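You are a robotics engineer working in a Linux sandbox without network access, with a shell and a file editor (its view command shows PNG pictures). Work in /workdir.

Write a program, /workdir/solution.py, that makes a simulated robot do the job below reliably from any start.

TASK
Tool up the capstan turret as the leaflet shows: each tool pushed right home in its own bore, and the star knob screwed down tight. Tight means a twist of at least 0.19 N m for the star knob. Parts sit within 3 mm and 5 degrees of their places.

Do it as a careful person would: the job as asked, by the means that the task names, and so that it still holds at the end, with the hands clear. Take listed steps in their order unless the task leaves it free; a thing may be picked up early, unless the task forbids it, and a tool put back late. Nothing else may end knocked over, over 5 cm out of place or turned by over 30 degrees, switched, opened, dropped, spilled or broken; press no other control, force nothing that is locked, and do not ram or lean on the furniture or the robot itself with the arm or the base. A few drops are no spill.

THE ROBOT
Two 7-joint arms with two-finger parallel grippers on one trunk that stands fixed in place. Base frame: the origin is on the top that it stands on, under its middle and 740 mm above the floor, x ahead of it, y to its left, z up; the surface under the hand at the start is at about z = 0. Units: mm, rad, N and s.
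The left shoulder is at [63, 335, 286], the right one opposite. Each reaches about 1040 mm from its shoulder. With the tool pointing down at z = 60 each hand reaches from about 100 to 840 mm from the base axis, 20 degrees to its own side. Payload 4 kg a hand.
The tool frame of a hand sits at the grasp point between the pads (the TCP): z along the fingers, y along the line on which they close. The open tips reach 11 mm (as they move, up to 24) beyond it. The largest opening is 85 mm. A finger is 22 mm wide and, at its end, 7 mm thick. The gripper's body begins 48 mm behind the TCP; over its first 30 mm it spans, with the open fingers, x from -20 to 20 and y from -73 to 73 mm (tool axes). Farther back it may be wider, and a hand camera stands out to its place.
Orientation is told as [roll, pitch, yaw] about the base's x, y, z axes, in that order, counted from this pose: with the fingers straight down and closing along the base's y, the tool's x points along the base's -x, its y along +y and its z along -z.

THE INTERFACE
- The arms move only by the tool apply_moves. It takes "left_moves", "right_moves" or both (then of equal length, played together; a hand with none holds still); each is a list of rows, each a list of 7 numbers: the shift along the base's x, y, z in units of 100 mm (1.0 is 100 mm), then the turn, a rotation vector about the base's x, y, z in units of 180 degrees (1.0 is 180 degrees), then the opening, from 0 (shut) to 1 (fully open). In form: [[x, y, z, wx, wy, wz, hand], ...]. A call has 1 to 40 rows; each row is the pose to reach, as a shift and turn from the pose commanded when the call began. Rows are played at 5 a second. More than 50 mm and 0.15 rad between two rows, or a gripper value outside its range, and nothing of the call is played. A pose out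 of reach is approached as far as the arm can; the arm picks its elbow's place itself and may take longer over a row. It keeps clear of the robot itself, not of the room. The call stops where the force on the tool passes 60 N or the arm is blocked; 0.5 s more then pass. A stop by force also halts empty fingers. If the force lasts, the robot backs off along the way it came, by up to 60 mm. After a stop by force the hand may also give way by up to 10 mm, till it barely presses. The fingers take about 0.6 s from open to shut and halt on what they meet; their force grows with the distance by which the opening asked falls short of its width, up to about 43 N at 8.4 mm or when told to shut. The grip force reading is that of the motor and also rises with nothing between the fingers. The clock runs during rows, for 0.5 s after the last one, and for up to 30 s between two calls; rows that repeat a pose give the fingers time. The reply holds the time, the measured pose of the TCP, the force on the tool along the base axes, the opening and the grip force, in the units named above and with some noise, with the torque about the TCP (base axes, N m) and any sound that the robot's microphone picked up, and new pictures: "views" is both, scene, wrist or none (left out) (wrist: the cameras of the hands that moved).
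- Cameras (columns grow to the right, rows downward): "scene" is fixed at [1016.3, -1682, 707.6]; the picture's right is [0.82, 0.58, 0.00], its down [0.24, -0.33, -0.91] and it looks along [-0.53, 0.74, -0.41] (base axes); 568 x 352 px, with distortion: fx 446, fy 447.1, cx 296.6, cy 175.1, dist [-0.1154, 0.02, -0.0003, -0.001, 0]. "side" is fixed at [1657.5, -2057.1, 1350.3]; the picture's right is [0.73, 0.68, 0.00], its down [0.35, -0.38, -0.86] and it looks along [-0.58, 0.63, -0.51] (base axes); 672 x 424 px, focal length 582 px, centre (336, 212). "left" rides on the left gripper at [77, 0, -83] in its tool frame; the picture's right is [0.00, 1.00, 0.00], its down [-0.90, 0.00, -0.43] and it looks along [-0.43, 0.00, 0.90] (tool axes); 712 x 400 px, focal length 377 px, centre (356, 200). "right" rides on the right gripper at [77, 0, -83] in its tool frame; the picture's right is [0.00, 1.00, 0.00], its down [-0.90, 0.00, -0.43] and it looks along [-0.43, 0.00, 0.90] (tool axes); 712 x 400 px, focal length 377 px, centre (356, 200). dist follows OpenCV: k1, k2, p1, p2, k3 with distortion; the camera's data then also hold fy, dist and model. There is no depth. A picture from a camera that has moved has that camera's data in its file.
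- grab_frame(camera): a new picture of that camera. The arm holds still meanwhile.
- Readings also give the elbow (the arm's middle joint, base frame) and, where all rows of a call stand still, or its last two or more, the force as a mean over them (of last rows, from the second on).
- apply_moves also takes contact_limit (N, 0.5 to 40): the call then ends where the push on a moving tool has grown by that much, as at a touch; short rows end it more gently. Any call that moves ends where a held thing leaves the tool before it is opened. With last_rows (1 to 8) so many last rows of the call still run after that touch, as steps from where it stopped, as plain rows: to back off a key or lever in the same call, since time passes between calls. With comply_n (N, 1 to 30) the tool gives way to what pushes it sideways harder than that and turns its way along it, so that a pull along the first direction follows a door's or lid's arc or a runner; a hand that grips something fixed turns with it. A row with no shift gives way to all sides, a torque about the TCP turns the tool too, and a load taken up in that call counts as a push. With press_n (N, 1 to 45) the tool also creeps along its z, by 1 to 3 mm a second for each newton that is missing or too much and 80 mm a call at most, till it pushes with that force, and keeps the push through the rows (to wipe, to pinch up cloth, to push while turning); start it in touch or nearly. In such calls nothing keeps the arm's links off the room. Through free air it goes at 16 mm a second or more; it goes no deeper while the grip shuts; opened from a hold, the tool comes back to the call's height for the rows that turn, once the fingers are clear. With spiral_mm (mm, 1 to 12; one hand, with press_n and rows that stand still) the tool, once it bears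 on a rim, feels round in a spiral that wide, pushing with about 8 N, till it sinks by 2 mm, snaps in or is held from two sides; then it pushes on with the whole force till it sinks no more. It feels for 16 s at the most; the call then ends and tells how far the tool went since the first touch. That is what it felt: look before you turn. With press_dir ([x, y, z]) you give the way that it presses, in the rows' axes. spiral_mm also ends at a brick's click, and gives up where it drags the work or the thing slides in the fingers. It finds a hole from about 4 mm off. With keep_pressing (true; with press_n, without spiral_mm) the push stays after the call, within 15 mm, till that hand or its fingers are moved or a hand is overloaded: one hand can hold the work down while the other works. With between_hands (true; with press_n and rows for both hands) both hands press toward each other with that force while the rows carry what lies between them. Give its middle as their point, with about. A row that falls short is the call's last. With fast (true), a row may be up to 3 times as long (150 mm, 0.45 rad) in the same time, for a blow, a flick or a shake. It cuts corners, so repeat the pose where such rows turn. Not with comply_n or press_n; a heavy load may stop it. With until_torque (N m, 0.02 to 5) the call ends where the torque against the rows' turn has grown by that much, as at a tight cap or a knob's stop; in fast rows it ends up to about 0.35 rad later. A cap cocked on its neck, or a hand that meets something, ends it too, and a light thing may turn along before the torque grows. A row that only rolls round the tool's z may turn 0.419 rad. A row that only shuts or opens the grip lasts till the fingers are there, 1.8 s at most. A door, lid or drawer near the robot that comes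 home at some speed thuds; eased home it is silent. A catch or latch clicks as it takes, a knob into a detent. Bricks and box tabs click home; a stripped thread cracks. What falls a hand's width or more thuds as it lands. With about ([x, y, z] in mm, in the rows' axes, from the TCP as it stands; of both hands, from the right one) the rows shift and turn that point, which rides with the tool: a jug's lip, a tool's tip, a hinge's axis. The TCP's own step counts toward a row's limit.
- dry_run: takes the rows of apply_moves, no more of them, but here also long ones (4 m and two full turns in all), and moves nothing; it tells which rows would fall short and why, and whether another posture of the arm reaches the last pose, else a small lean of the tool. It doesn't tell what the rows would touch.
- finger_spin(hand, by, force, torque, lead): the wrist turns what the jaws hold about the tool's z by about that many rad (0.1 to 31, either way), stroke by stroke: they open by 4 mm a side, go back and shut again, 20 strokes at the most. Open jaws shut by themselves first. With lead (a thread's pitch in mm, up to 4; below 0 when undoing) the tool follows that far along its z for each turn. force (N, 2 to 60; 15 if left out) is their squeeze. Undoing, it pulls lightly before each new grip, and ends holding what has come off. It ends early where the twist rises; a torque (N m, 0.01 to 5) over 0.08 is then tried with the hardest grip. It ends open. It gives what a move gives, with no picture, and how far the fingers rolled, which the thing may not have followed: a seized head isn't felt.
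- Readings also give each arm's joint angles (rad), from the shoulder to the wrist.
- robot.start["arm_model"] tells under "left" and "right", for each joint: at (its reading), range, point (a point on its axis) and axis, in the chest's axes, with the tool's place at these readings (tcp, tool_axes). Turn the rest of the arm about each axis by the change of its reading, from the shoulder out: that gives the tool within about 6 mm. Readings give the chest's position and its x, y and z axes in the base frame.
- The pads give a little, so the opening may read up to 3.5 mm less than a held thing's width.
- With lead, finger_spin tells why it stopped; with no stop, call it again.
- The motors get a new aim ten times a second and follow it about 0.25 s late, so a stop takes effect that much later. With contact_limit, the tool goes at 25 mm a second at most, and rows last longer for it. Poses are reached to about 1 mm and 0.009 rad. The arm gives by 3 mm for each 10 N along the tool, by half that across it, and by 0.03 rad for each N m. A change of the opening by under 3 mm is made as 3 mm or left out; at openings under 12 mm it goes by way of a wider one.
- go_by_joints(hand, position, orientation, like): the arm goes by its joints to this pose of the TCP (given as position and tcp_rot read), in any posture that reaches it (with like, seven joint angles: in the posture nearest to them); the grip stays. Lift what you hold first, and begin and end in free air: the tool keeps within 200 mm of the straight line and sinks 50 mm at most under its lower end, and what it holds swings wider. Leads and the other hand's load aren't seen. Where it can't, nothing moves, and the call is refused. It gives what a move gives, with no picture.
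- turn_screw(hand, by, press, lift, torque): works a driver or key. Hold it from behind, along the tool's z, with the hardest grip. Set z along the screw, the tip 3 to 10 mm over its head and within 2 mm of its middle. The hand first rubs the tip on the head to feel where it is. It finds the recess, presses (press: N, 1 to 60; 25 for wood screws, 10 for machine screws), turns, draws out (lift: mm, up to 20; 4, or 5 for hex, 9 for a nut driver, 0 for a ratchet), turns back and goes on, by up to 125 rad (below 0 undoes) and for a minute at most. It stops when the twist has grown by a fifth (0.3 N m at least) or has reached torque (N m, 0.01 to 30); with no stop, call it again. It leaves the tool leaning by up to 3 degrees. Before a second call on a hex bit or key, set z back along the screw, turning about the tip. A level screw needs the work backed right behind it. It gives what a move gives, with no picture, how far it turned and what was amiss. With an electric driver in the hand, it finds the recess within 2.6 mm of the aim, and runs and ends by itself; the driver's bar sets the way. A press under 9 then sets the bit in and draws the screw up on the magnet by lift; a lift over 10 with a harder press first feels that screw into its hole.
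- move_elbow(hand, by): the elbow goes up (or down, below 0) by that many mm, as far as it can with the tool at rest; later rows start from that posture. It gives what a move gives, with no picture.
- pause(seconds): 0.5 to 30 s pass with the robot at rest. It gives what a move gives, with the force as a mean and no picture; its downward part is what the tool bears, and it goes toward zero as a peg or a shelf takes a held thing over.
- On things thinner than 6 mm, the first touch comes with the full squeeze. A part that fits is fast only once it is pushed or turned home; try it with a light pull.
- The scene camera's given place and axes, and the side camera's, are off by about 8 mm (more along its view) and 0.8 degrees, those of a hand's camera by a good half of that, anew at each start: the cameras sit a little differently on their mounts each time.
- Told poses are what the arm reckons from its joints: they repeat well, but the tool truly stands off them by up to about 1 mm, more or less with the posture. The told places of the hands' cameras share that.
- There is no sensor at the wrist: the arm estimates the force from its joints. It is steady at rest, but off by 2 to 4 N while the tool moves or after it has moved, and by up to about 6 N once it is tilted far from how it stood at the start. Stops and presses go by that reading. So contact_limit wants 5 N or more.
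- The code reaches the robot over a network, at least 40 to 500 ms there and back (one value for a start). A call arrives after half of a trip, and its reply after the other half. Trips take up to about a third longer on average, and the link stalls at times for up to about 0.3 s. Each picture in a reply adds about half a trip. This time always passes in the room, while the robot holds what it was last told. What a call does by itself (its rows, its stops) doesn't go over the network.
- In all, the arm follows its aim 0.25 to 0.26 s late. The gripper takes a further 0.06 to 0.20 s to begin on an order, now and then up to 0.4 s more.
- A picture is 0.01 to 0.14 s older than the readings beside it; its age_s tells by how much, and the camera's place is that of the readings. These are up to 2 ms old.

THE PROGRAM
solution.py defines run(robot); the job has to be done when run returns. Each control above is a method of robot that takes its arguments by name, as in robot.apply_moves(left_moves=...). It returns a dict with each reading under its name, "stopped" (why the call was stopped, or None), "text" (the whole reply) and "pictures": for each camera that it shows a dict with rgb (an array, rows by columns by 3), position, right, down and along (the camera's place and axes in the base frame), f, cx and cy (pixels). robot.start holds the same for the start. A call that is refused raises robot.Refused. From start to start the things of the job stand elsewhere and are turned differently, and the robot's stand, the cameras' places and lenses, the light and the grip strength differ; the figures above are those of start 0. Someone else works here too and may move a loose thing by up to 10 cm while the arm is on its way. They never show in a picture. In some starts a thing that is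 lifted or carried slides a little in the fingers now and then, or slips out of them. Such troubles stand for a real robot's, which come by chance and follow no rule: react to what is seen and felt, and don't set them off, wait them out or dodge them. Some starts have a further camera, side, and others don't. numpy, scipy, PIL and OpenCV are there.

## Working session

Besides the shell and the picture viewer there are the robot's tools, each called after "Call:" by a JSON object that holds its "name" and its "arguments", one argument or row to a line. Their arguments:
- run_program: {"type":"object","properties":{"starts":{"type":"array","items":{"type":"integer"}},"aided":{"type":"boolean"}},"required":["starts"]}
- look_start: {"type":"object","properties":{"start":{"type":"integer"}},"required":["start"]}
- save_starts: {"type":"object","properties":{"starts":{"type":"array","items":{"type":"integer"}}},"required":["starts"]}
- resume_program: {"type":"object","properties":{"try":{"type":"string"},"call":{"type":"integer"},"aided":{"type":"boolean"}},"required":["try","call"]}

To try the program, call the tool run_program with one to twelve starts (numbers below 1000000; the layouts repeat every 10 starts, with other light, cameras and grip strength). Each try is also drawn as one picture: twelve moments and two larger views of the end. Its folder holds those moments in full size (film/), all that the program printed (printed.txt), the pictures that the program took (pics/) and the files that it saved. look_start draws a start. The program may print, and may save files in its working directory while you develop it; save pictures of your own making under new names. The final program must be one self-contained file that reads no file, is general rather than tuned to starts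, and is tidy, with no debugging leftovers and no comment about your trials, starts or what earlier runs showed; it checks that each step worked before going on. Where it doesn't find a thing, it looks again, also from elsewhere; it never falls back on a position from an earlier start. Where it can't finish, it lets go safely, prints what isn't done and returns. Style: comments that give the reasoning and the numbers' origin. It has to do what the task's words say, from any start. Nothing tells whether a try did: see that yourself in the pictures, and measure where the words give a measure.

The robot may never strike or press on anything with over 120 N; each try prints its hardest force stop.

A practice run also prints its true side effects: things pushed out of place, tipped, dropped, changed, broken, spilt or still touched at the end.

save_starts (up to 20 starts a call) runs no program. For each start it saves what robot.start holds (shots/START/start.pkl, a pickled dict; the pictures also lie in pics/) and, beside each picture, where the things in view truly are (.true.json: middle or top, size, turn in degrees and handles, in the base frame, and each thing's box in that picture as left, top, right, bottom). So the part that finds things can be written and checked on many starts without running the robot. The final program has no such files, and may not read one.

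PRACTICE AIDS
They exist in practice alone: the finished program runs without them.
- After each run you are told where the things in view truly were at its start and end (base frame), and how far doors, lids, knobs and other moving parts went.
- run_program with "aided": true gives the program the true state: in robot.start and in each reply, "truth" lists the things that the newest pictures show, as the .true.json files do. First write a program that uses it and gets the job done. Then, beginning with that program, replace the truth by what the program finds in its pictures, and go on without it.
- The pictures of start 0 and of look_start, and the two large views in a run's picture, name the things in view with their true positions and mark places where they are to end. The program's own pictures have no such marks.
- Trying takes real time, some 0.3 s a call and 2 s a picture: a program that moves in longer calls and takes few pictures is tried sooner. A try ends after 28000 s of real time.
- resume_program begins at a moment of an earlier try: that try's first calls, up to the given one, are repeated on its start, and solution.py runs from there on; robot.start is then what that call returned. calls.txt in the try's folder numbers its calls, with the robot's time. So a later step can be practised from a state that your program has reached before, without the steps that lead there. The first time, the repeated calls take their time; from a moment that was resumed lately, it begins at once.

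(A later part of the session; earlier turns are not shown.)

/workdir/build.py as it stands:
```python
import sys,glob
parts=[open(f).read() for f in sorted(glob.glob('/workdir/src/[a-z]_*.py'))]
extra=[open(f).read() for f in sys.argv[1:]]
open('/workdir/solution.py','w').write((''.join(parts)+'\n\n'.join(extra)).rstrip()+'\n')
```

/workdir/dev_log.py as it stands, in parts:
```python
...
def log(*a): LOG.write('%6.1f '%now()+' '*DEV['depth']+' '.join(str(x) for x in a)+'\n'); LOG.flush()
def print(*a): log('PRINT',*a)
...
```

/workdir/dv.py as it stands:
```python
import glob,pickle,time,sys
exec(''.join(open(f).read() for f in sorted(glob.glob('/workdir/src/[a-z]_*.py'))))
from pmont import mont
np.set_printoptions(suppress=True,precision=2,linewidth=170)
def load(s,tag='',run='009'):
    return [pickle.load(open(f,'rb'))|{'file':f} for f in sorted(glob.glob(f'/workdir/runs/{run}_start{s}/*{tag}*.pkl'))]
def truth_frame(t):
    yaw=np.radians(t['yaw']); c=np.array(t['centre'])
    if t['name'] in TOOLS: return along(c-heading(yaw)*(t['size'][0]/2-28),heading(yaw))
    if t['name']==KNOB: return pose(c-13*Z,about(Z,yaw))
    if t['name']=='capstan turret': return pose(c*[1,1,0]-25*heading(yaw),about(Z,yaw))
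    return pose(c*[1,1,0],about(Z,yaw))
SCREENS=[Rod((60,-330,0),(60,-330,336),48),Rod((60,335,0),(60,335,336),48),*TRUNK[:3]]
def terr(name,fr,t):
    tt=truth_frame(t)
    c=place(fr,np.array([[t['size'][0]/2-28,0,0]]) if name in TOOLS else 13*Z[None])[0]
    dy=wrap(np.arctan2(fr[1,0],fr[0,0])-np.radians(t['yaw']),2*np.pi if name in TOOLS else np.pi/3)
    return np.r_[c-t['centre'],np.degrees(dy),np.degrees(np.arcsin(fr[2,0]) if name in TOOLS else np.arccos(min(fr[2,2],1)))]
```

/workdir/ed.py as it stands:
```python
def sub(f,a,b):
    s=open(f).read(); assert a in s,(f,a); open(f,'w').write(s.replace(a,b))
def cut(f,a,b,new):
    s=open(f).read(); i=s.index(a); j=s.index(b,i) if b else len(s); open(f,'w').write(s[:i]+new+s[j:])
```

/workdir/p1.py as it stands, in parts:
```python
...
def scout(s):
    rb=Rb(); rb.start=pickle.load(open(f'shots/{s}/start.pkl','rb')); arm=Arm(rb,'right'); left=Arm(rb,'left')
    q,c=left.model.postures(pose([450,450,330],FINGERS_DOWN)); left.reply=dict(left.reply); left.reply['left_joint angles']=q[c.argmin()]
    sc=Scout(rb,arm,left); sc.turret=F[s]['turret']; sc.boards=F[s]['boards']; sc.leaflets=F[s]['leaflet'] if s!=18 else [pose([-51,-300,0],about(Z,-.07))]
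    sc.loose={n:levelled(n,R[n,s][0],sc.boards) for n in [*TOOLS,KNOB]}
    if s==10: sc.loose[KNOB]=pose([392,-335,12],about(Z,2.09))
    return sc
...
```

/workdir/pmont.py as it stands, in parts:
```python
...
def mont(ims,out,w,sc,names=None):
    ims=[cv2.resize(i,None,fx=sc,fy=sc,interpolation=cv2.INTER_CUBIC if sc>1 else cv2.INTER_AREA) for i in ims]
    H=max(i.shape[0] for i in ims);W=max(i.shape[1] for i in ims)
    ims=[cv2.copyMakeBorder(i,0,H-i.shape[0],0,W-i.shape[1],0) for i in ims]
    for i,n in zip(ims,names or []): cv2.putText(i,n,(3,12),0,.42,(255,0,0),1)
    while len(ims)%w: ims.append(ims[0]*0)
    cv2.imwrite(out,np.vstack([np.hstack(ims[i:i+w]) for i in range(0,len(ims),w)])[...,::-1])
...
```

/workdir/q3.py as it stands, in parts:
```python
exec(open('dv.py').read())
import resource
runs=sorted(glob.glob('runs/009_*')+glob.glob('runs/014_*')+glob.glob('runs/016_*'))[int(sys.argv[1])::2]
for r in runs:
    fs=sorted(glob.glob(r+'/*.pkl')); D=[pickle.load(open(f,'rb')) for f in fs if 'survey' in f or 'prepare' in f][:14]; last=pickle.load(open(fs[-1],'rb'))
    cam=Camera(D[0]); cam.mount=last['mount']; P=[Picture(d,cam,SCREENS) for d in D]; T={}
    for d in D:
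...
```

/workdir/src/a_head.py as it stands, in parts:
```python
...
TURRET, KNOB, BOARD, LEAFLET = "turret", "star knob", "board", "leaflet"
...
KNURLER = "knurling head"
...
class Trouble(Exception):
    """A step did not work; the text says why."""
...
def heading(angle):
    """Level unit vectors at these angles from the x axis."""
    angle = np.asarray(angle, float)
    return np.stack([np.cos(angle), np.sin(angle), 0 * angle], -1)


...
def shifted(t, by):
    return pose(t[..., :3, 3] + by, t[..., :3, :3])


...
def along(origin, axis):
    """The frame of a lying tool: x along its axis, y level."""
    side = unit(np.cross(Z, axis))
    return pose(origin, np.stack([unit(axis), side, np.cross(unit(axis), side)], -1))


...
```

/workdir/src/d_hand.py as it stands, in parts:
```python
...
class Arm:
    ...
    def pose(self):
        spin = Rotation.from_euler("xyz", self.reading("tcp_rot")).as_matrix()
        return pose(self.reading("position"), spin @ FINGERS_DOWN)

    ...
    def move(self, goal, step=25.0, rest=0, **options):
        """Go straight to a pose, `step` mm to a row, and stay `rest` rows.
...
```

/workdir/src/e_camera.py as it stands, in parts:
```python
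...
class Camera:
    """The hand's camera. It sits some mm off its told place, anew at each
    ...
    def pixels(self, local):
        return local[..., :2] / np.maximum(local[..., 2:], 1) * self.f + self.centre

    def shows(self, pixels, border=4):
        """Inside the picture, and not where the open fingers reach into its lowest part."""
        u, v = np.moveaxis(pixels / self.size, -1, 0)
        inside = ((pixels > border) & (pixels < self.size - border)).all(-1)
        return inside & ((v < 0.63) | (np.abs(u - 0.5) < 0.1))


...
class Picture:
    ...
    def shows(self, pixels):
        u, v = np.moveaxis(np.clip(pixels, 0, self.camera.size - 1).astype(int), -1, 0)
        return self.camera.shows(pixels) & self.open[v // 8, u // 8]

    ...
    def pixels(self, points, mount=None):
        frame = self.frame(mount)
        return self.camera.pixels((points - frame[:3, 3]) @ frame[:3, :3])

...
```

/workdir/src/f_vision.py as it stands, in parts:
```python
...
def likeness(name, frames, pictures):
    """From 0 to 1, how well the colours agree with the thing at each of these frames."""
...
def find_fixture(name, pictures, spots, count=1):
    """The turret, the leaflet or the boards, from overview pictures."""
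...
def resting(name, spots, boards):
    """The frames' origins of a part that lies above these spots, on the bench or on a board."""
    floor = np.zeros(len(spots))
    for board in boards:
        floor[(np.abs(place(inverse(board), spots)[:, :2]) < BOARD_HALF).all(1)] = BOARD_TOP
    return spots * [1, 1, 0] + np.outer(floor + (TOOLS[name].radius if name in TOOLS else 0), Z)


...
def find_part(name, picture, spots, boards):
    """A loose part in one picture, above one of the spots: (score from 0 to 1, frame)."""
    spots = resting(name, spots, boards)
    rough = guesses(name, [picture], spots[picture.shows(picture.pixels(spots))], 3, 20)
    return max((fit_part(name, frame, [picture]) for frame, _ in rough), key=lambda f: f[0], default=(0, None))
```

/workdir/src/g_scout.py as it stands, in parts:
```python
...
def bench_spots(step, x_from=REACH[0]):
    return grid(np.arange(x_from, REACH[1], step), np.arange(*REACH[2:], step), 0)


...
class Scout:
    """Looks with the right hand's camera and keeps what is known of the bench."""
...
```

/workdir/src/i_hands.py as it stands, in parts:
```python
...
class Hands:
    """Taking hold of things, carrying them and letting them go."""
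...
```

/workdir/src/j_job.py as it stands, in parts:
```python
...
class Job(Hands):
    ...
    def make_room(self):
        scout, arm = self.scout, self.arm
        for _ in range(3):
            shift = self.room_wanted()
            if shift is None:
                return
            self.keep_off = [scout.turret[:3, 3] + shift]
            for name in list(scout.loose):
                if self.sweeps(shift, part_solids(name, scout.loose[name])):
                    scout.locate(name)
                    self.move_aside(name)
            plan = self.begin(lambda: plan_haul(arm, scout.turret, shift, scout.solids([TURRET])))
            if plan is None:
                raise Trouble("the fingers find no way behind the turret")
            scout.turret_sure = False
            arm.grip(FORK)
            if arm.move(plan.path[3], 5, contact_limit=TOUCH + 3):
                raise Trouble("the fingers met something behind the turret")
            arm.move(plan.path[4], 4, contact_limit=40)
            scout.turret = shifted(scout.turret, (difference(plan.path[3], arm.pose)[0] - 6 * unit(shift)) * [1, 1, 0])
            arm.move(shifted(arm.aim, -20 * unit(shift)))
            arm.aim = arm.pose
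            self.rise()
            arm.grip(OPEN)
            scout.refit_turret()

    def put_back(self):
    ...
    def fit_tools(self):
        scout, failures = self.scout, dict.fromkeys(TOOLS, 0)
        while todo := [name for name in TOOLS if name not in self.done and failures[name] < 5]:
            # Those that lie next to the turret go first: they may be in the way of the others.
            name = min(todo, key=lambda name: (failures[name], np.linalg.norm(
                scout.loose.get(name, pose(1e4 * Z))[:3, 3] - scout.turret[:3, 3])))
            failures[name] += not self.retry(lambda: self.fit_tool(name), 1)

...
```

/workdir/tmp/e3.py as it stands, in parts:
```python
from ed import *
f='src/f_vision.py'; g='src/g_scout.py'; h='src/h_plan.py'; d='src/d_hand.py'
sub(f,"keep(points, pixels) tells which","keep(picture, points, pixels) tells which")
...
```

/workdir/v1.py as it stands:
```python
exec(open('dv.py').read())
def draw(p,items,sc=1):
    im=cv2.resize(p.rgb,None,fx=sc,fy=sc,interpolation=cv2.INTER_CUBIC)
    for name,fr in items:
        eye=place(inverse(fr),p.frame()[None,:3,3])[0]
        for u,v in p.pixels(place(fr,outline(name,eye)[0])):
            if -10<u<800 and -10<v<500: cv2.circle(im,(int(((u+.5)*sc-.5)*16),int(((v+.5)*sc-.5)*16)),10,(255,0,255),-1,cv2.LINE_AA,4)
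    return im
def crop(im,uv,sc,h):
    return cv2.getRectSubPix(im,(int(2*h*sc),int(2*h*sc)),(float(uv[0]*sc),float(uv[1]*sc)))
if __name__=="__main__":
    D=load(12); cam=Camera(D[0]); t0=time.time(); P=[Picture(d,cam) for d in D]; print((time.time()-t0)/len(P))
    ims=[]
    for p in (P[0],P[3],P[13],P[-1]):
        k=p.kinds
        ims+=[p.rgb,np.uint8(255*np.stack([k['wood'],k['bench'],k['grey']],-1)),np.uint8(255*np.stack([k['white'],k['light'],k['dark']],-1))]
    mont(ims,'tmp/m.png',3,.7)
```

```bash
cd /workdir && python - <<'EOF'
s=open('q3.py').read()
s=s.replace("import resource","import resource\nF=pickle.load(open('tmp/fix.pkl','rb'))\nif len(sys.argv)>2: exec(open('runs/016_start20/solution.py').read().split('import pickle,time')[0])")
s=s.replace("last['mount']","last['mount'] if 'mount' in last else F[int(r[-2:])]['mount']")
open('q3.py','w').write(s)
EOF
(python q3.py 0 old > tmp/o0 & python q3.py 1 old > tmp/o1; wait); sort tmp/o0 tmp/o1 > tmp/before; (python q3.py 0 > tmp/o0 & python q3.py 1 > tmp/o1; wait); sort tmp/o0 tmp/o1 > tmp/after; cat tmp/before; echo; cat tmp/after
```

```text
009_start10 b2 sto 3/3 0.54 0.16|cou 2/2 0.66 0.11|dri 1/1 0.54 0.00|tap 4/2 0.61 0.00|knu 2/2 0.66 0.00|die 1/1 0.72 0.17|sta 0/0 0.33 0.51|
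009_start11 b2 sto 1/1 0.63 0.26|cou 2/2 0.66 0.10|dri 3/3 0.57 0.00|tap 2/3 0.61 0.00|knu 1/2 0.51 0.30|die 1/2 0.70 0.69|sta 2/2 0.69 0.35|
009_start12 b2 sto 1/1 0.70 0.26|cou 3/3 0.72 0.00|dri 2/3 0.65 0.09|tap 2/2 0.66 0.00|knu 1/1 0.67 0.00|die 3/3 0.72 0.21|sta 1/2 0.71 0.36|
009_start13 b2 sto 4/4 0.66 0.23|cou 3/3 0.69 0.00|dri 4/4 0.66 0.00|tap 2/2 0.58 0.00|knu 2/2 0.58 0.00|die 1/3 0.63 0.63|sta 1/3 0.78 0.34|
009_start14 b2 sto 2/1 0.68 0.36|cou 3/3 0.64 0.00|dri 2/2 0.65 0.00|tap 2/3 0.64 0.00|knu 3/3 0.68 0.00|die 2/2 0.72 0.24|sta 1/3 0.51 0.39|
009_start15 b2 sto 2/2 0.68 0.23|cou 2/3 0.66 0.33|dri 0/2 0.00 0.63|tap 3/3 0.71 0.13|knu 2/3 0.53 0.09|die 2/3 0.64 0.23|sta 1/1 0.76 0.35|
009_start16 b2 sto 2/2 0.69 0.24|cou 2/3 0.67 0.00|dri 3/3 0.60 0.00|tap 1/1 0.51 0.12|knu 1/2 0.62 0.35|die 3/3 0.55 0.17|sta 1/1 0.73 0.49|
009_start17 b2 sto 2/2 0.67 0.24|cou 2/2 0.60 0.16|dri 3/3 0.57 0.00|tap 1/2 0.54 0.24|knu 2/2 0.62 0.12|die 3/3 0.72 0.19|sta 0/3 0.39 0.46|
009_start18 b2 sto 2/2 0.59 0.00|cou 3/3 0.69 0.00|dri 4/4 0.65 0.00|tap 3/3 0.60 0.00|knu 2/2 0.50 0.09|die 2/2 0.73 0.21|sta 1/3 0.70 0.34|
009_start19 b2 sto 3/3 0.66 0.21|cou 3/3 0.69 0.13|dri 3/3 0.61 0.00|tap 1/3 0.61 0.62|knu 3/3 0.67 0.06|die 4/4 0.68 0.22|sta 2/2 0.65 0.25|
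014_start13 b2 sto 4/4 0.68 0.30|cou 1/2 0.62 0.32|dri 2/2 0.66 0.16|tap 1/1 0.59 0.00|knu 4/7 0.63 0.24|die 2/3 0.57 0.66|sta 3/4 0.78 0.54|
014_start19 b2 sto 2/3 0.66 0.37|cou 4/7 0.65 0.51|dri 2/2 0.59 0.00|tap 4/5 0.64 0.18|knu 6/6 0.67 0.08|die 5/5 0.68 0.17|sta 2/3 0.68 0.51|
016_start20 b2 sto 1/3 0.55 0.21|cou 4/4 0.57 0.11|dri 3/3 0.58 0.27|tap 2/4 0.58 0.46|knu 1/1 0.61 0.00|die 1/3 0.42 0.16|sta 2/3 0.64 0.34|
016_start21 b2 sto 1/1 0.58 0.28|cou 2/3 0.55 0.37|dri 3/3 0.54 0.27|tap 1/2 0.54 0.00|knu 0/3 0.00 0.23|die 3/4 0.60 0.18|sta 3/3 0.70 0.31|
016_start22 b2 sto 0/1 0.00 0.63|cou 2/5 0.61 0.37|dri 3/3 0.59 0.26|tap 4/7 0.59 0.33|knu 2/4 0.53 0.49|die 1/2 0.62 0.21|sta 2/3 0.61 0.30|
016_start26 b2 sto 3/3 0.68 0.24|cou 3/3 0.65 0.18|dri 2/2 0.58 0.12|tap 2/2 0.67 0.00|knu 2/2 0.64 0.10|die 3/6 0.59 0.19|sta 2/4 0.74 0.33|
016_start27 b2 sto 4/4 0.72 0.22|cou 4/4 0.59 0.00|dri 3/4 0.65 0.12|tap 2/2 0.58 0.00|knu 2/2 0.65 0.10|die 2/3 0.69 0.38|sta 1/2 0.64 0.32|
016_start28 b2 sto 4/4 0.66 0.25|cou 3/3 0.58 0.10|dri 3/4 0.61 0.25|tap 5/5 0.56 0.00|knu 0/3 0.32 0.26|die 4/7 0.70 0.20|sta 2/3 0.65 0.45|
1114 MB
1123 MB

009_start10 b2 sto 3/3 0.55 0.15|cou 2/2 0.67 0.11|dri 1/1 0.54 0.00|tap 4/2 0.61 0.00|knu 2/2 0.68 0.17|die 1/1 0.72 0.16|sta 0/0 0.33 0.52|
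009_start11 b2 sto 1/1 0.64 0.00|cou 2/2 0.66 0.12|dri 3/3 0.57 0.00|tap 2/3 0.62 0.00|knu 1/2 0.56 0.33|die 1/2 0.70 0.69|sta 2/2 0.69 0.35|
009_start12 b2 sto 1/1 0.70 0.17|cou 3/3 0.73 0.00|dri 2/3 0.65 0.10|tap 2/2 0.66 0.00|knu 1/1 0.74 0.11|die 3/3 0.72 0.21|sta 1/2 0.71 0.36|
009_start13 b2 sto 4/4 0.67 0.00|cou 3/3 0.71 0.00|dri 4/4 0.66 0.00|tap 2/2 0.59 0.00|knu 2/2 0.68 0.06|die 1/3 0.66 0.66|sta 1/3 0.79 0.34|
009_start14 b2 sto 2/1 0.69 0.15|cou 3/3 0.65 0.00|dri 2/2 0.65 0.00|tap 2/3 0.64 0.00|knu 3/3 0.76 0.05|die 2/2 0.72 0.24|sta 1/3 0.51 0.39|
009_start15 b2 sto 2/2 0.68 0.16|cou 2/3 0.74 0.13|dri 0/2 0.00 0.63|tap 3/3 0.72 0.13|knu 2/3 0.65 0.23|die 3/3 0.69 0.24|sta 1/1 0.76 0.35|
009_start16 b2 sto 2/2 0.69 0.16|cou 2/3 0.68 0.37|dri 3/3 0.60 0.00|tap 1/1 0.51 0.12|knu 2/2 0.67 0.11|die 3/3 0.58 0.17|sta 1/1 0.73 0.50|
009_start17 b2 sto 2/2 0.68 0.09|cou 2/2 0.60 0.11|dri 3/3 0.57 0.00|tap 1/2 0.54 0.24|knu 2/2 0.65 0.12|die 3/3 0.72 0.19|sta 0/3 0.39 0.46|
009_start18 b2 sto 2/2 0.59 0.00|cou 3/3 0.69 0.00|dri 4/4 0.66 0.00|tap 3/3 0.60 0.00|knu 2/2 0.56 0.08|die 2/2 0.73 0.21|sta 1/3 0.71 0.34|
009_start19 b2 sto 3/3 0.66 0.00|cou 3/3 0.70 0.13|dri 3/3 0.61 0.00|tap 1/3 0.62 0.62|knu 2/3 0.68 0.39|die 4/4 0.68 0.20|sta 2/2 0.66 0.31|
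014_start13 b2 sto 4/4 0.68 0.00|cou 1/2 0.67 0.10|dri 2/2 0.66 0.13|tap 1/1 0.60 0.00|knu 6/7 0.72 0.33|die 2/3 0.65 0.66|sta 3/4 0.78 0.55|
014_start19 b2 sto 2/3 0.66 0.37|cou 4/7 0.65 0.51|dri 2/2 0.60 0.00|tap 3/5 0.65 0.61|knu 7/6 0.68 0.06|die 5/5 0.68 0.17|sta 2/3 0.70 0.51|
016_start20 b2 sto 1/3 0.55 0.15|cou 4/4 0.61 0.11|dri 3/3 0.58 0.24|tap 2/4 0.58 0.46|knu 1/1 0.65 0.15|die 2/3 0.53 0.24|sta 2/3 0.66 0.35|
016_start21 b2 sto 1/1 0.58 0.15|cou 3/3 0.57 0.13|dri 3/3 0.54 0.06|tap 1/2 0.55 0.00|knu 2/3 0.55 0.25|die 3/4 0.66 0.18|sta 3/3 0.72 0.31|
016_start22 b2 sto 0/1 0.00 0.63|cou 5/5 0.65 0.08|dri 3/3 0.59 0.10|tap 4/7 0.60 0.33|knu 4/4 0.66 0.10|die 2/2 0.67 0.21|sta 2/3 0.63 0.29|
016_start26 b2 sto 3/3 0.68 0.14|cou 3/3 0.65 0.18|dri 2/2 0.58 0.12|tap 2/2 0.67 0.00|knu 2/2 0.68 0.12|die 3/6 0.59 0.19|sta 2/4 0.75 0.33|
016_start27 b2 sto 4/4 0.72 0.15|cou 4/4 0.60 0.00|dri 3/4 0.65 0.10|tap 2/2 0.59 0.00|knu 2/2 0.66 0.22|die 2/3 0.70 0.38|sta 1/2 0.66 0.33|
016_start28 b2 sto 4/4 0.66 0.26|cou 3/3 0.59 0.16|dri 3/4 0.61 0.25|tap 5/5 0.57 0.00|knu 0/3 0.33 0.27|die 5/7 0.72 0.21|sta 2/3 0.65 0.31|
416 MB
425 MB
```

```bash
cd /workdir && cat > tmp/e.py <<'EOF'
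from ed import *
sub('src/i_hands.py','''        arm.aim = arm.pose
        if name and (arm.width < 3 or name in self.scout.mounted):
''','''        arm.aim = arm.pose
        if name:  # fingers that have lost a thing may have halted half way
            arm.move(arm.aim, rest=3)
        if name and (arm.width < 3 or name in self.scout.mounted):
''')
sub('src/j_job.py','''            # Those that lie next to the turret go first: they may be in the way of the others.
            name = min(todo, key=lambda name: (failures[name], np.linalg.norm(
''','''            # One that was lost goes first, then those next to the turret: they may be in the others' way.
            name = min(todo, key=lambda name: (name not in scout.last_seen, failures[name], np.linalg.norm(
''')
sub('src/j_job.py',"failures[name] < 5","failures[name] < 7")
sub('src/f_vision.py','''    spots = resting(name, spots, boards)
    rough''','''    # At a board's edge it may lie on the board or beside it.
    spots = np.unique([spot for aside in 16 * heading(np.arange(4) * np.pi / 2)
                       for spot in (resting(name, spots + aside, boards) - aside).round(1)], axis=0)
    rough''')
sub('src/f_vision.py','''    spots = np.unique([spot for aside in 16 * heading(np.arange(4) * np.pi / 2)
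                       for spot in (resting(name, spots + aside, boards) - aside).round(1)], axis=0)
''','''    asides = np.array([X, -X, Y, -Y]) * 16
    spots = np.unique(np.vstack([resting(name, spots + aside, boards) - aside for aside in asides]), axis=0)
''')
EOF
PYTHONPATH=. python tmp/e.py; cat > q1.py <<'EOF'
exec(open('v1.py').read().split('if __name__')[0])
D=load(28,'prepare','016'); last=D[-1]; cam=Camera(D[0]); cam.mount=last['mount']; T=np.array([245,-510,20.]); ims=[]
P=[Picture(d,cam,SCREENS) for d in D]; B=find_fixture(BOARD,P[:14],bench_spots(14,100),2)
tf=along(T-9*heading(np.radians(103)),heading(np.radians(103)))
for d,p in zip(D,P):
    uv=p.pixels(T[None])
    if p.shows(uv)[0]:
        sp=bench_spots(4); sp=sp[np.linalg.norm((sp-T)[:,:2],axis=1)<80]
        s,f=find_part(KNURLER,p,sp,B); print(d['file'][-16:],uv.round(),round(np.linalg.norm(p.told[:3,3]-T)),round(s,2),None if f is None else (f[:3,3].round(),likeness(KNURLER,f,[p]).round(2)),likeness(KNURLER,tf,[p]).round(2))
        ims.append(crop(draw(p,[(KNURLER,f)] if f is not None else [],2),uv[0],2,65))
mont(ims[:12],'tmp/m.png',6,1)
EOF
python q1.py
```

```text
/003_prepare.pkl [[427. 233.]] 462 0.27 (array([ 238., -521.,   19.]), np.float64(0.71)) 0.68
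/010_prepare.pkl [[197. 247.]] 401 0.33 (array([ 245., -520.,   18.]), np.float64(0.51)) 0.47
/012_prepare.pkl [[571. 240.]] 236 0.29 (array([ 246., -517.,   21.]), np.float64(0.5)) 0.49
/014_prepare.pkl [[315. 138.]] 409 0.47 (array([ 246., -521.,   27.]), np.float64(0.79)) 0.78
/016_prepare.pkl [[198. 246.]] 400 0.31 (array([ 246., -521.,   18.]), np.float64(0.5)) 0.48
/017_prepare.pkl [[516. 196.]] 312 0.55 (array([ 246., -519.,   19.]), np.float64(0.91)) 0.9
/022_prepare.pkl [[199. 245.]] 401 0.31 (array([ 246., -520.,   19.]), np.float64(0.5)) 0.47
/024_prepare.pkl [[570. 238.]] 236 0.3 (array([ 246., -518.,   20.]), np.float64(0.52)) 0.5
```

View /workdir/tmp/m.png

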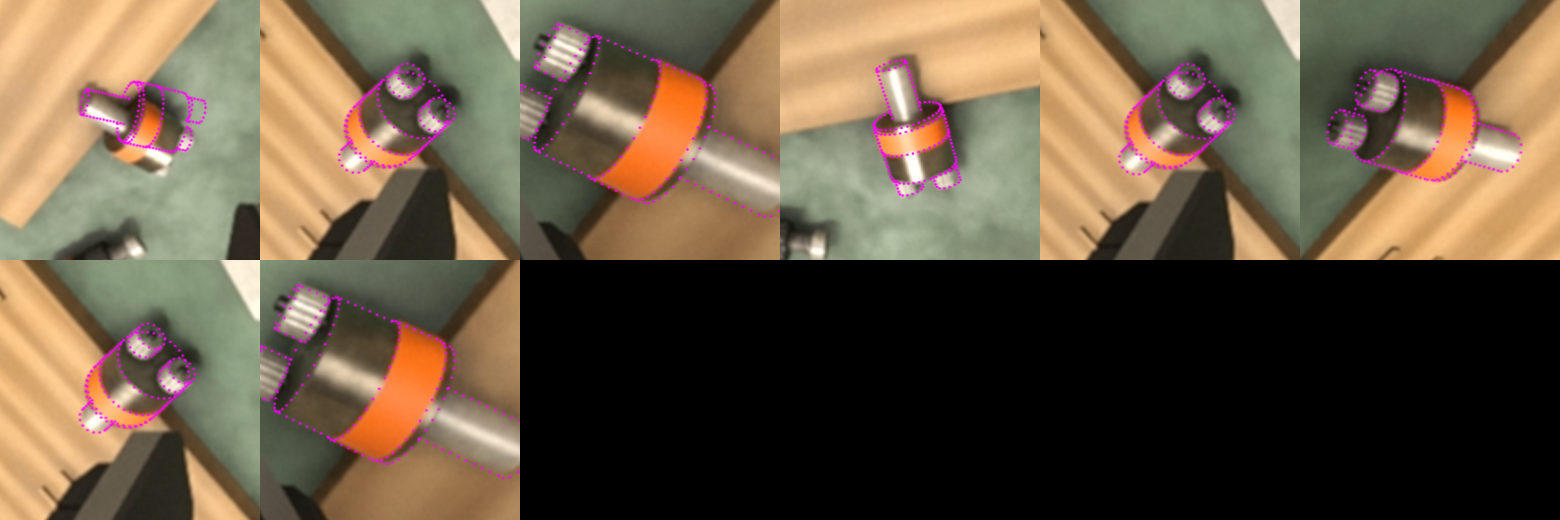

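```bash
cd /workdir && cat > dev_drop.py <<'EOF'
RNG=np.random.default_rng(int(time.time()*1000)%100000); DROPS={}
def drop(self,kind):
    arm=self.arm; name=self.held
    d=heading(RNG.uniform(0,6.28)) if kind!='low' else 0*Z
    if kind=='low': arm.move(shifted(arm.aim,-RNG.uniform(30,80)*Z)); 
    log('DROP',name,kind,'at',(arm.pose@self.grasp)[:3,3].round(),'dir',d.round(1))
    a=arm.aim; arm.opening=arm.width+8; arm.move(shifted(a,d*60),22); arm.opening=0.; arm.move(arm.aim,rest=5); DEV['dropped']=name
    raise Trouble('dev drop')
_pick=Hands.pick
def pick(self,name,goals):
    r=_pick(self,name,goals)
    if r and DROPS.get(name,0)==0: DROPS[name]=1; drop(self,'rise')
    return r
Hands.pick=pick
_aim=Job.aim_at
def aim(self,goal):
    name=self.held
    if DROPS.get(name,0)==1: DROPS[name]=2; drop(self,RNG.choice(['hover','low']) if name!=KNOB else 'hover')
    return _aim(self,goal)
Job.aim_at=aim
_sh=Scout.shoot
def sh(self):
    DEV['truth'].pop(DEV.get('dropped'),None); p=_sh(self); t=DEV['truth'].get(DEV.get('dropped'))
    if t: log('LANDED',t['name'],t['centre'],t['yaw'],t['size']); DEV['dropped']=None
    return p
Scout.shoot=sh
EOF
python build.py dev_log.py dev_drop.py
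```

```text
(no output)
```

Call:
{"name": "run_program", "arguments": {
  "starts": [28,24,25,23],
  "aided": true
}}

```text
start 28: the program ran to its end; ended at 6152 s after 2482 calls; force stops 0; side effects: turret knurling head on the floor; turret die holder on the floor; turret knob on the floor; turret stock stop was dropped, not set down; turret die holder was dropped, not set down; turret tap holder was dropped, not set down; picture: runs/017_start28/film.png
truly, at the start (base frame, mm): capstan turret middle [200.0, -276.0, 49.0], turned 89.0 degrees; stock stop middle [344.0, -442.0, 13.0], turned 172.0 degrees; countersink middle [132.0, -36.0, 26.0], turned -59.0 degrees; drill chuck middle [148.0, -728.0, 29.0], turned 118.0 degrees; tap holder middle [332.0, -100.0, 27.0], turned -143.0 degrees; knurling head middle [245.0, -510.0, 20.0], turned 103.0 degrees; die holder middle [69.0, -138.0, 21.0], turned -163.0 degrees; star knob middle [368.0, 59.0, 14.0], turned -58.0 degrees; turret parts board middle [237.0, -634.0, 8.0], turned 102.0 degrees; turret parts board middle [214.0, -5.0, 8.0], turned 91.0 degrees
truly, at the end (base frame, mm): capstan turret middle [285.0, -258.0, 49.0], turned 94.0 degrees; stock stop middle [347.0, -313.0, 63.0], turned -26.0 degrees; countersink middle [31.0, -73.0, 14.0], turned -106.0 degrees; drill chuck middle [-233.0, -789.0, 17.0], turned 104.0 degrees; tap holder middle [122.0, -286.0, 15.0], turned 142.0 degrees; knurling head middle [671.0, -705.0, -721.0], turned 118.0 degrees; die holder middle [541.0, -135.0, -719.0], turned -126.0 degrees; star knob middle [561.0, -508.0, -727.0], turned -138.0 degrees; turret parts board middle [214.0, 2.0, 8.0], turned 93.0 degrees; brown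 postal box inner wall middle [352.0, 520.0, 2.0], turned to 0.0 degrees (shut 90.0, open 0.0); brown postal box wall top middle [330.0, 520.0, 2.0], turned to 0.0 degrees (shut 90.0, open 0.0); brown postal box left front ear middle [308.0, 420.0, 2.0], turned to 0.0 degrees (shut 90.0, open 0.0); brown postal box front wall middle [308.0, 520.0, 2.0], turned to -0.0 degrees (shut 90.0, open 0.0); brown postal box right front ear middle [309.0, 620.0, 2.0], turned to 0.0 degrees (shut 90.0, open 0.0); brown postal box left side middle [217.0, 419.0, 2.0], turned to 0.0 degrees (shut 90.0, open 0.0); brown postal box middle [217.0, 520.0, 2.0], turned 90.0 degrees
truly, parts that move: brown postal box inner wall turns from 90 (shut) to 0 (open) degrees: 0 at the start, 0 to 0 on the way, 0 at the end; brown postal box wall top turns from 90 (shut) to 0 (open) degrees: 0 at the start, 0 to 0 on the way, 0 at the end; brown postal box left front ear turns from 90 (shut) to 0 (open) degrees: 0 at the start, 0 to 0 on the way, 0 at the end; brown postal box front wall turns from 90 (shut) to 0 (open) degrees: -0 at the start, -0 to -0 on the way, -0 at the end; brown postal box right front ear turns from 90 (shut) to 0 (open) degrees: 0 at the start, 0 to 0 on the way, 0 at the end; brown postal box left side turns from 90 (shut) to 0 (open) degrees: 0 at the start, 0 to 0 on the way, 0 at the end; brown postal box right side turns from 90 (shut) to 0 (open) degrees: 0 at the start, 0 to 0 on the way, 0 at the end; brown postal box left back ear turns from 90 (shut) to 0 (open) degrees: 0 at the start, 0 to 0 on the way, 0 at the end

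start 24: the program ran to its end; ended at 4433 s after 1824 calls; force stops 0; side effects: turret countersink on the floor; turret knurling head on the floor; turret knurling head was dropped, not set down; turret drill chuck was dropped, not set down; picture: runs/017_start24/film.png
truly, at the start (base frame, mm): capstan turret middle [246.0, -636.0, 49.0], turned 86.0 degrees; stock stop middle [114.0, -765.0, 13.0], turned 121.0 degrees; countersink middle [365.0, -664.0, 14.0], turned -77.0 degrees; drill chuck middle [432.0, -842.0, 17.0], turned -95.0 degrees; tap holder middle [120.0, -588.0, 15.0], turned 46.0 degrees; knurling head middle [411.0, -750.0, 19.0], turned -6.0 degrees; die holder middle [236.0, -438.0, 33.0], turned -121.0 degrees; star knob middle [386.0, -297.0, 25.0], turned 97.0 degrees; turret leaflet middle [-72.0, -632.0, 133.0], turned 83.0 degrees; brown postal box left front ear middle [358.0, 70.0, 2.0], turned to 0.0 degrees (shut 90.0, open 0.0); brown postal box left side middle [267.0, 69.0, 2.0], turned to 0.0 degrees (shut 90.0, open 0.0); brown postal box inner wall middle [402.0, 170.0, 2.0], turned to 0.0 degrees (shut 90.0, open 0.0); brown postal box wall top middle [380.0, 170.0, 2.0], turned to 0.0 degrees (shut 90.0, open 0.0)
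truly, at the end (base frame, mm): capstan turret middle [246.0, -636.0, 49.0], turned 86.0 degrees; stock stop middle [300.0, -698.0, 63.0], turned -34.0 degrees; countersink middle [957.0, -687.0, -726.0], turned -5.0 degrees; drill chuck middle [184.0, -691.0, 64.0], turned -154.0 degrees; tap holder middle [183.0, -620.0, 63.0], turned 146.0 degrees; knurling head middle [309.0, -1063.0, -721.0], turned -105.0 degrees; die holder middle [292.0, -637.0, 64.0], turned 26.0 degrees; star knob middle [249.0, -624.0, 101.0], turned -30.0 degrees; turret leaflet middle [-75.0, -631.0, 133.0], turned 83.0 degrees; vee block middle [360.0, 390.0, 13.0], turned 96.0 degrees; setting block middle [260.0, 400.0, 10.0], turned 85.0 degrees; brown postal box right front ear middle [358.0, 270.0, 2.0], turned to 0.0 degrees (shut 90.0, open 0.0); turret parts board middle [284.0, -970.0, 8.0], turned 100.0 degrees; brown postal box right side middle [267.0, 271.0, 2.0], turned to 0.0 degrees (shut 90.0, open 0.0); brown postal box inner wall middle [402.0, 170.0, 2.0], turned to 0.0 degrees (shut 90.0, open 0.0); slip gauge case middle [160.0, 395.0, 11.0], turned 93.0 degrees
truly, parts that move: brown postal box left front ear turns from 90 (shut) to 0 (open) degrees: 0 at the start, 0 to 0 on the way, 0 at the end; brown postal box left side turns from 90 (shut) to 0 (open) degrees: 0 at the start, 0 to 0 on the way, 0 at the end; brown postal box inner wall turns from 90 (shut) to 0 (open) degrees: 0 at the start, 0 to 0 on the way, 0 at the end; brown postal box wall top turns from 90 (shut) to 0 (open) degrees: 0 at the start, 0 to 0 on the way, 0 at the end; brown postal box front wall turns from 90 (shut) to 0 (open) degrees: -0 at the start, -0 to -0 on the way, -0 at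 the end; brown postal box right front ear turns from 90 (shut) to 0 (open) degrees: 0 at the start, 0 to 0 on the way, 0 at the end; brown postal box right side turns from 90 (shut) to 0 (open) degrees: 0 at the start, 0 to 0 on the way, 0 at the end; brown postal box left back ear turns from 90 (shut) to 0 (open) degrees: 0 at the start, 0 to 0 on the way, 0 at the end

start 25: the program ran to its end; ended at 3715 s after 1550 calls; force stops 0; side effects: turret countersink on the floor; turret tap holder was dropped, not set down; turret countersink was dropped, not set down; picture: runs/017_start25/film.png
truly, at the start (base frame, mm): capstan turret middle [244.0, -639.0, 49.0], turned 94.0 degrees; stock stop middle [316.0, -953.0, 25.0], turned -176.0 degrees; countersink middle [459.0, -347.0, 14.0], turned 122.0 degrees; drill chuck middle [384.0, -852.0, 29.0], turned -105.0 degrees; tap holder middle [141.0, -235.0, 15.0], turned -118.0 degrees; knurling head middle [395.0, -664.0, 19.0], turned -151.0 degrees; die holder middle [123.0, -566.0, 21.0], turned -39.0 degrees; star knob middle [271.0, -274.0, 25.0], turned 47.0 degrees; turret parts board middle [256.0, -950.0, 8.0], turned 87.0 degrees; turret leaflet middle [-47.0, -686.0, 133.0], turned 91.0 degrees; brown postal box left front ear middle [358.0, 70.0, 2.0], turned to 0.0 degrees (shut 90.0, open 0.0); brown postal box left side middle [267.0, 69.0, 2.0], turned to 0.0 degrees (shut 90.0, open 0.0); brown postal box inner wall middle [402.0, 170.0, 2.0], turned to 0.0 degrees (shut 90.0, open 0.0); brown postal box wall top middle [380.0, 170.0, 2.0], turned to 0.0 degrees (shut 90.0, open 0.0); brown postal box front wall middle [357.0, 170.0, 2.0], turned to -0.0 degrees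 (shut 90.0, open 0.0)
truly, at the end (base frame, mm): capstan turret middle [243.0, -639.0, 49.0], turned 94.0 degrees; stock stop middle [305.0, -694.0, 63.0], turned -26.0 degrees; countersink middle [783.0, -743.0, -726.0], turned -53.0 degrees; drill chuck middle [189.0, -702.0, 63.0], turned -146.0 degrees; tap holder middle [179.0, -632.0, 63.0], turned 154.0 degrees; knurling head middle [324.0, -708.0, 26.0], turned 18.0 degrees; die holder middle [290.0, -635.0, 64.0], turned 34.0 degrees; star knob middle [214.0, -325.0, 27.0], turned -81.0 degrees; turret parts board middle [256.0, -951.0, 8.0], turned 87.0 degrees; vee block middle [360.0, 390.0, 13.0], turned 96.0 degrees; turret leaflet middle [-69.0, -691.0, 133.0], turned 96.0 degrees; setting block middle [260.0, 400.0, 10.0], turned 85.0 degrees; brown postal box right front ear middle [358.0, 270.0, 2.0], turned to 0.0 degrees (shut 90.0, open 0.0); brown postal box right side middle [267.0, 271.0, 2.0], turned to 0.0 degrees (shut 90.0, open 0.0); brown postal box inner wall middle [402.0, 170.0, 2.0], turned to 0.0 degrees (shut 90.0, open 0.0); slip gauge case middle [160.0, 395.0, 11.0], turned 93.0 degrees
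truly, parts that move: brown postal box left front ear turns from 90 (shut) to 0 (open) degrees: 0 at the start, 0 to 0 on the way, 0 at the end; brown postal box left side turns from 90 (shut) to 0 (open) degrees: 0 at the start, 0 to 0 on the way, 0 at the end; brown postal box inner wall turns from 90 (shut) to 0 (open) degrees: 0 at the start, 0 to 0 on the way, 0 at the end; brown postal box wall top turns from 90 (shut) to 0 (open) degrees: 0 at the start, 0 to 0 on the way, 0 at the end; brown postal box front wall turns from 90 (shut) to 0 (open) degrees: -0 at the start, -0 to -0 on the way, -0 at the end; brown postal box right front ear turns from 90 (shut) to 0 (open) degrees: 0 at the start, 0 to 0 on the way, 0 at the end; brown postal box right side turns from 90 (shut) to 0 (open) degrees: 0 at the start, 0 to 0 on the way, 0 at the end; brown postal box left back ear turns from 90 (shut) to 0 (open) degrees: 0 at the start, 0 to 0 on the way, 0 at the end

start 23: the program ran to its end; ended at 5803 s after 2374 calls; force stops 0; side effects: turret die holder on the floor; turret die holder was dropped, not set down; turret tap holder was dropped, not set down; turret stock stop was dropped, not set down; picture: runs/017_start23/film.png
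truly, at the start (base frame, mm): capstan turret middle [200.0, -330.0, 49.0], turned 91.0 degrees; stock stop middle [286.0, -570.0, 25.0], turned -17.0 degrees; countersink middle [314.0, 126.0, 16.0], turned 62.0 degrees; drill chuck middle [276.0, -696.0, 29.0], turned -52.0 degrees; tap holder middle [45.0, 141.0, 15.0], turned -122.0 degrees; knurling head middle [323.0, -297.0, 19.0], turned -128.0 degrees; die holder middle [386.0, -23.0, 33.0], turned -157.0 degrees; star knob middle [297.0, 4.0, 25.0], turned 26.0 degrees; turret parts board middle [217.0, -637.0, 8.0], turned 87.0 degrees; turret parts board middle [237.0, -8.0, 8.0], turned 93.0 degrees
truly, at the end (base frame, mm): capstan turret middle [283.0, -343.0, 49.0], turned 92.0 degrees; stock stop middle [343.0, -399.0, 63.0], turned -28.0 degrees; countersink middle [323.0, -466.0, 24.0], turned -88.0 degrees; drill chuck middle [226.0, -403.0, 63.0], turned -148.0 degrees; tap holder middle [219.0, -333.0, 63.0], turned 152.0 degrees; knurling head middle [281.0, -308.0, 63.0], turned 92.0 degrees; die holder middle [507.0, 34.0, -719.0], turned 42.0 degrees; star knob middle [99.0, -468.0, 13.0], turned 175.0 degrees; brown postal box inner wall middle [352.0, 520.0, 2.0], turned to 0.0 degrees (shut 90.0, open 0.0); brown postal box wall top middle [330.0, 520.0, 2.0], turned to 0.0 degrees (shut 90.0, open 0.0); brown postal box left front ear middle [308.0, 420.0, 2.0], turned to 0.0 degrees (shut 90.0, open 0.0); brown postal box front wall middle [308.0, 520.0, 2.0], turned to -0.0 degrees (shut 90.0, open 0.0); turret parts board middle [236.0, -8.0, 8.0], turned 93.0 degrees; brown postal box right front ear middle [309.0, 620.0, 2.0], turned to 0.0 degrees (shut 90.0, open 0.0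); brown postal box left side middle [217.0, 419.0, 2.0], turned to 0.0 degrees (shut 90.0, open 0.0); brown postal box middle [217.0, 520.0, 2.0], turned 90.0 degrees
truly, parts that move: brown postal box left front ear turns from 90 (shut) to 0 (open) degrees: 0 at the start, 0 to 0 on the way, 0 at the end; brown postal box inner wall turns from 90 (shut) to 0 (open) degrees: 0 at the start, 0 to 0 on the way, 0 at the end; brown postal box wall top turns from 90 (shut) to 0 (open) degrees: 0 at the start, 0 to 0 on the way, 0 at the end; brown postal box front wall turns from 90 (shut) to 0 (open) degrees: -0 at the start, -0 to -0 on the way, -0 at the end; brown postal box right front ear turns from 90 (shut) to 0 (open) degrees: 0 at the start, 0 to 0 on the way, 0 at the end; brown postal box left side turns from 90 (shut) to 0 (open) degrees: 0 at the start, 0 to 0 on the way, 0 at the end; brown postal box right side turns from 90 (shut) to 0 (open) degrees: 0 at the start, 0 to 0 on the way, 0 at the end; brown postal box left back ear turns from 90 (shut) to 0 (open) degrees: 0 at the start, 0 to 0 on the way, 0 at the end
```

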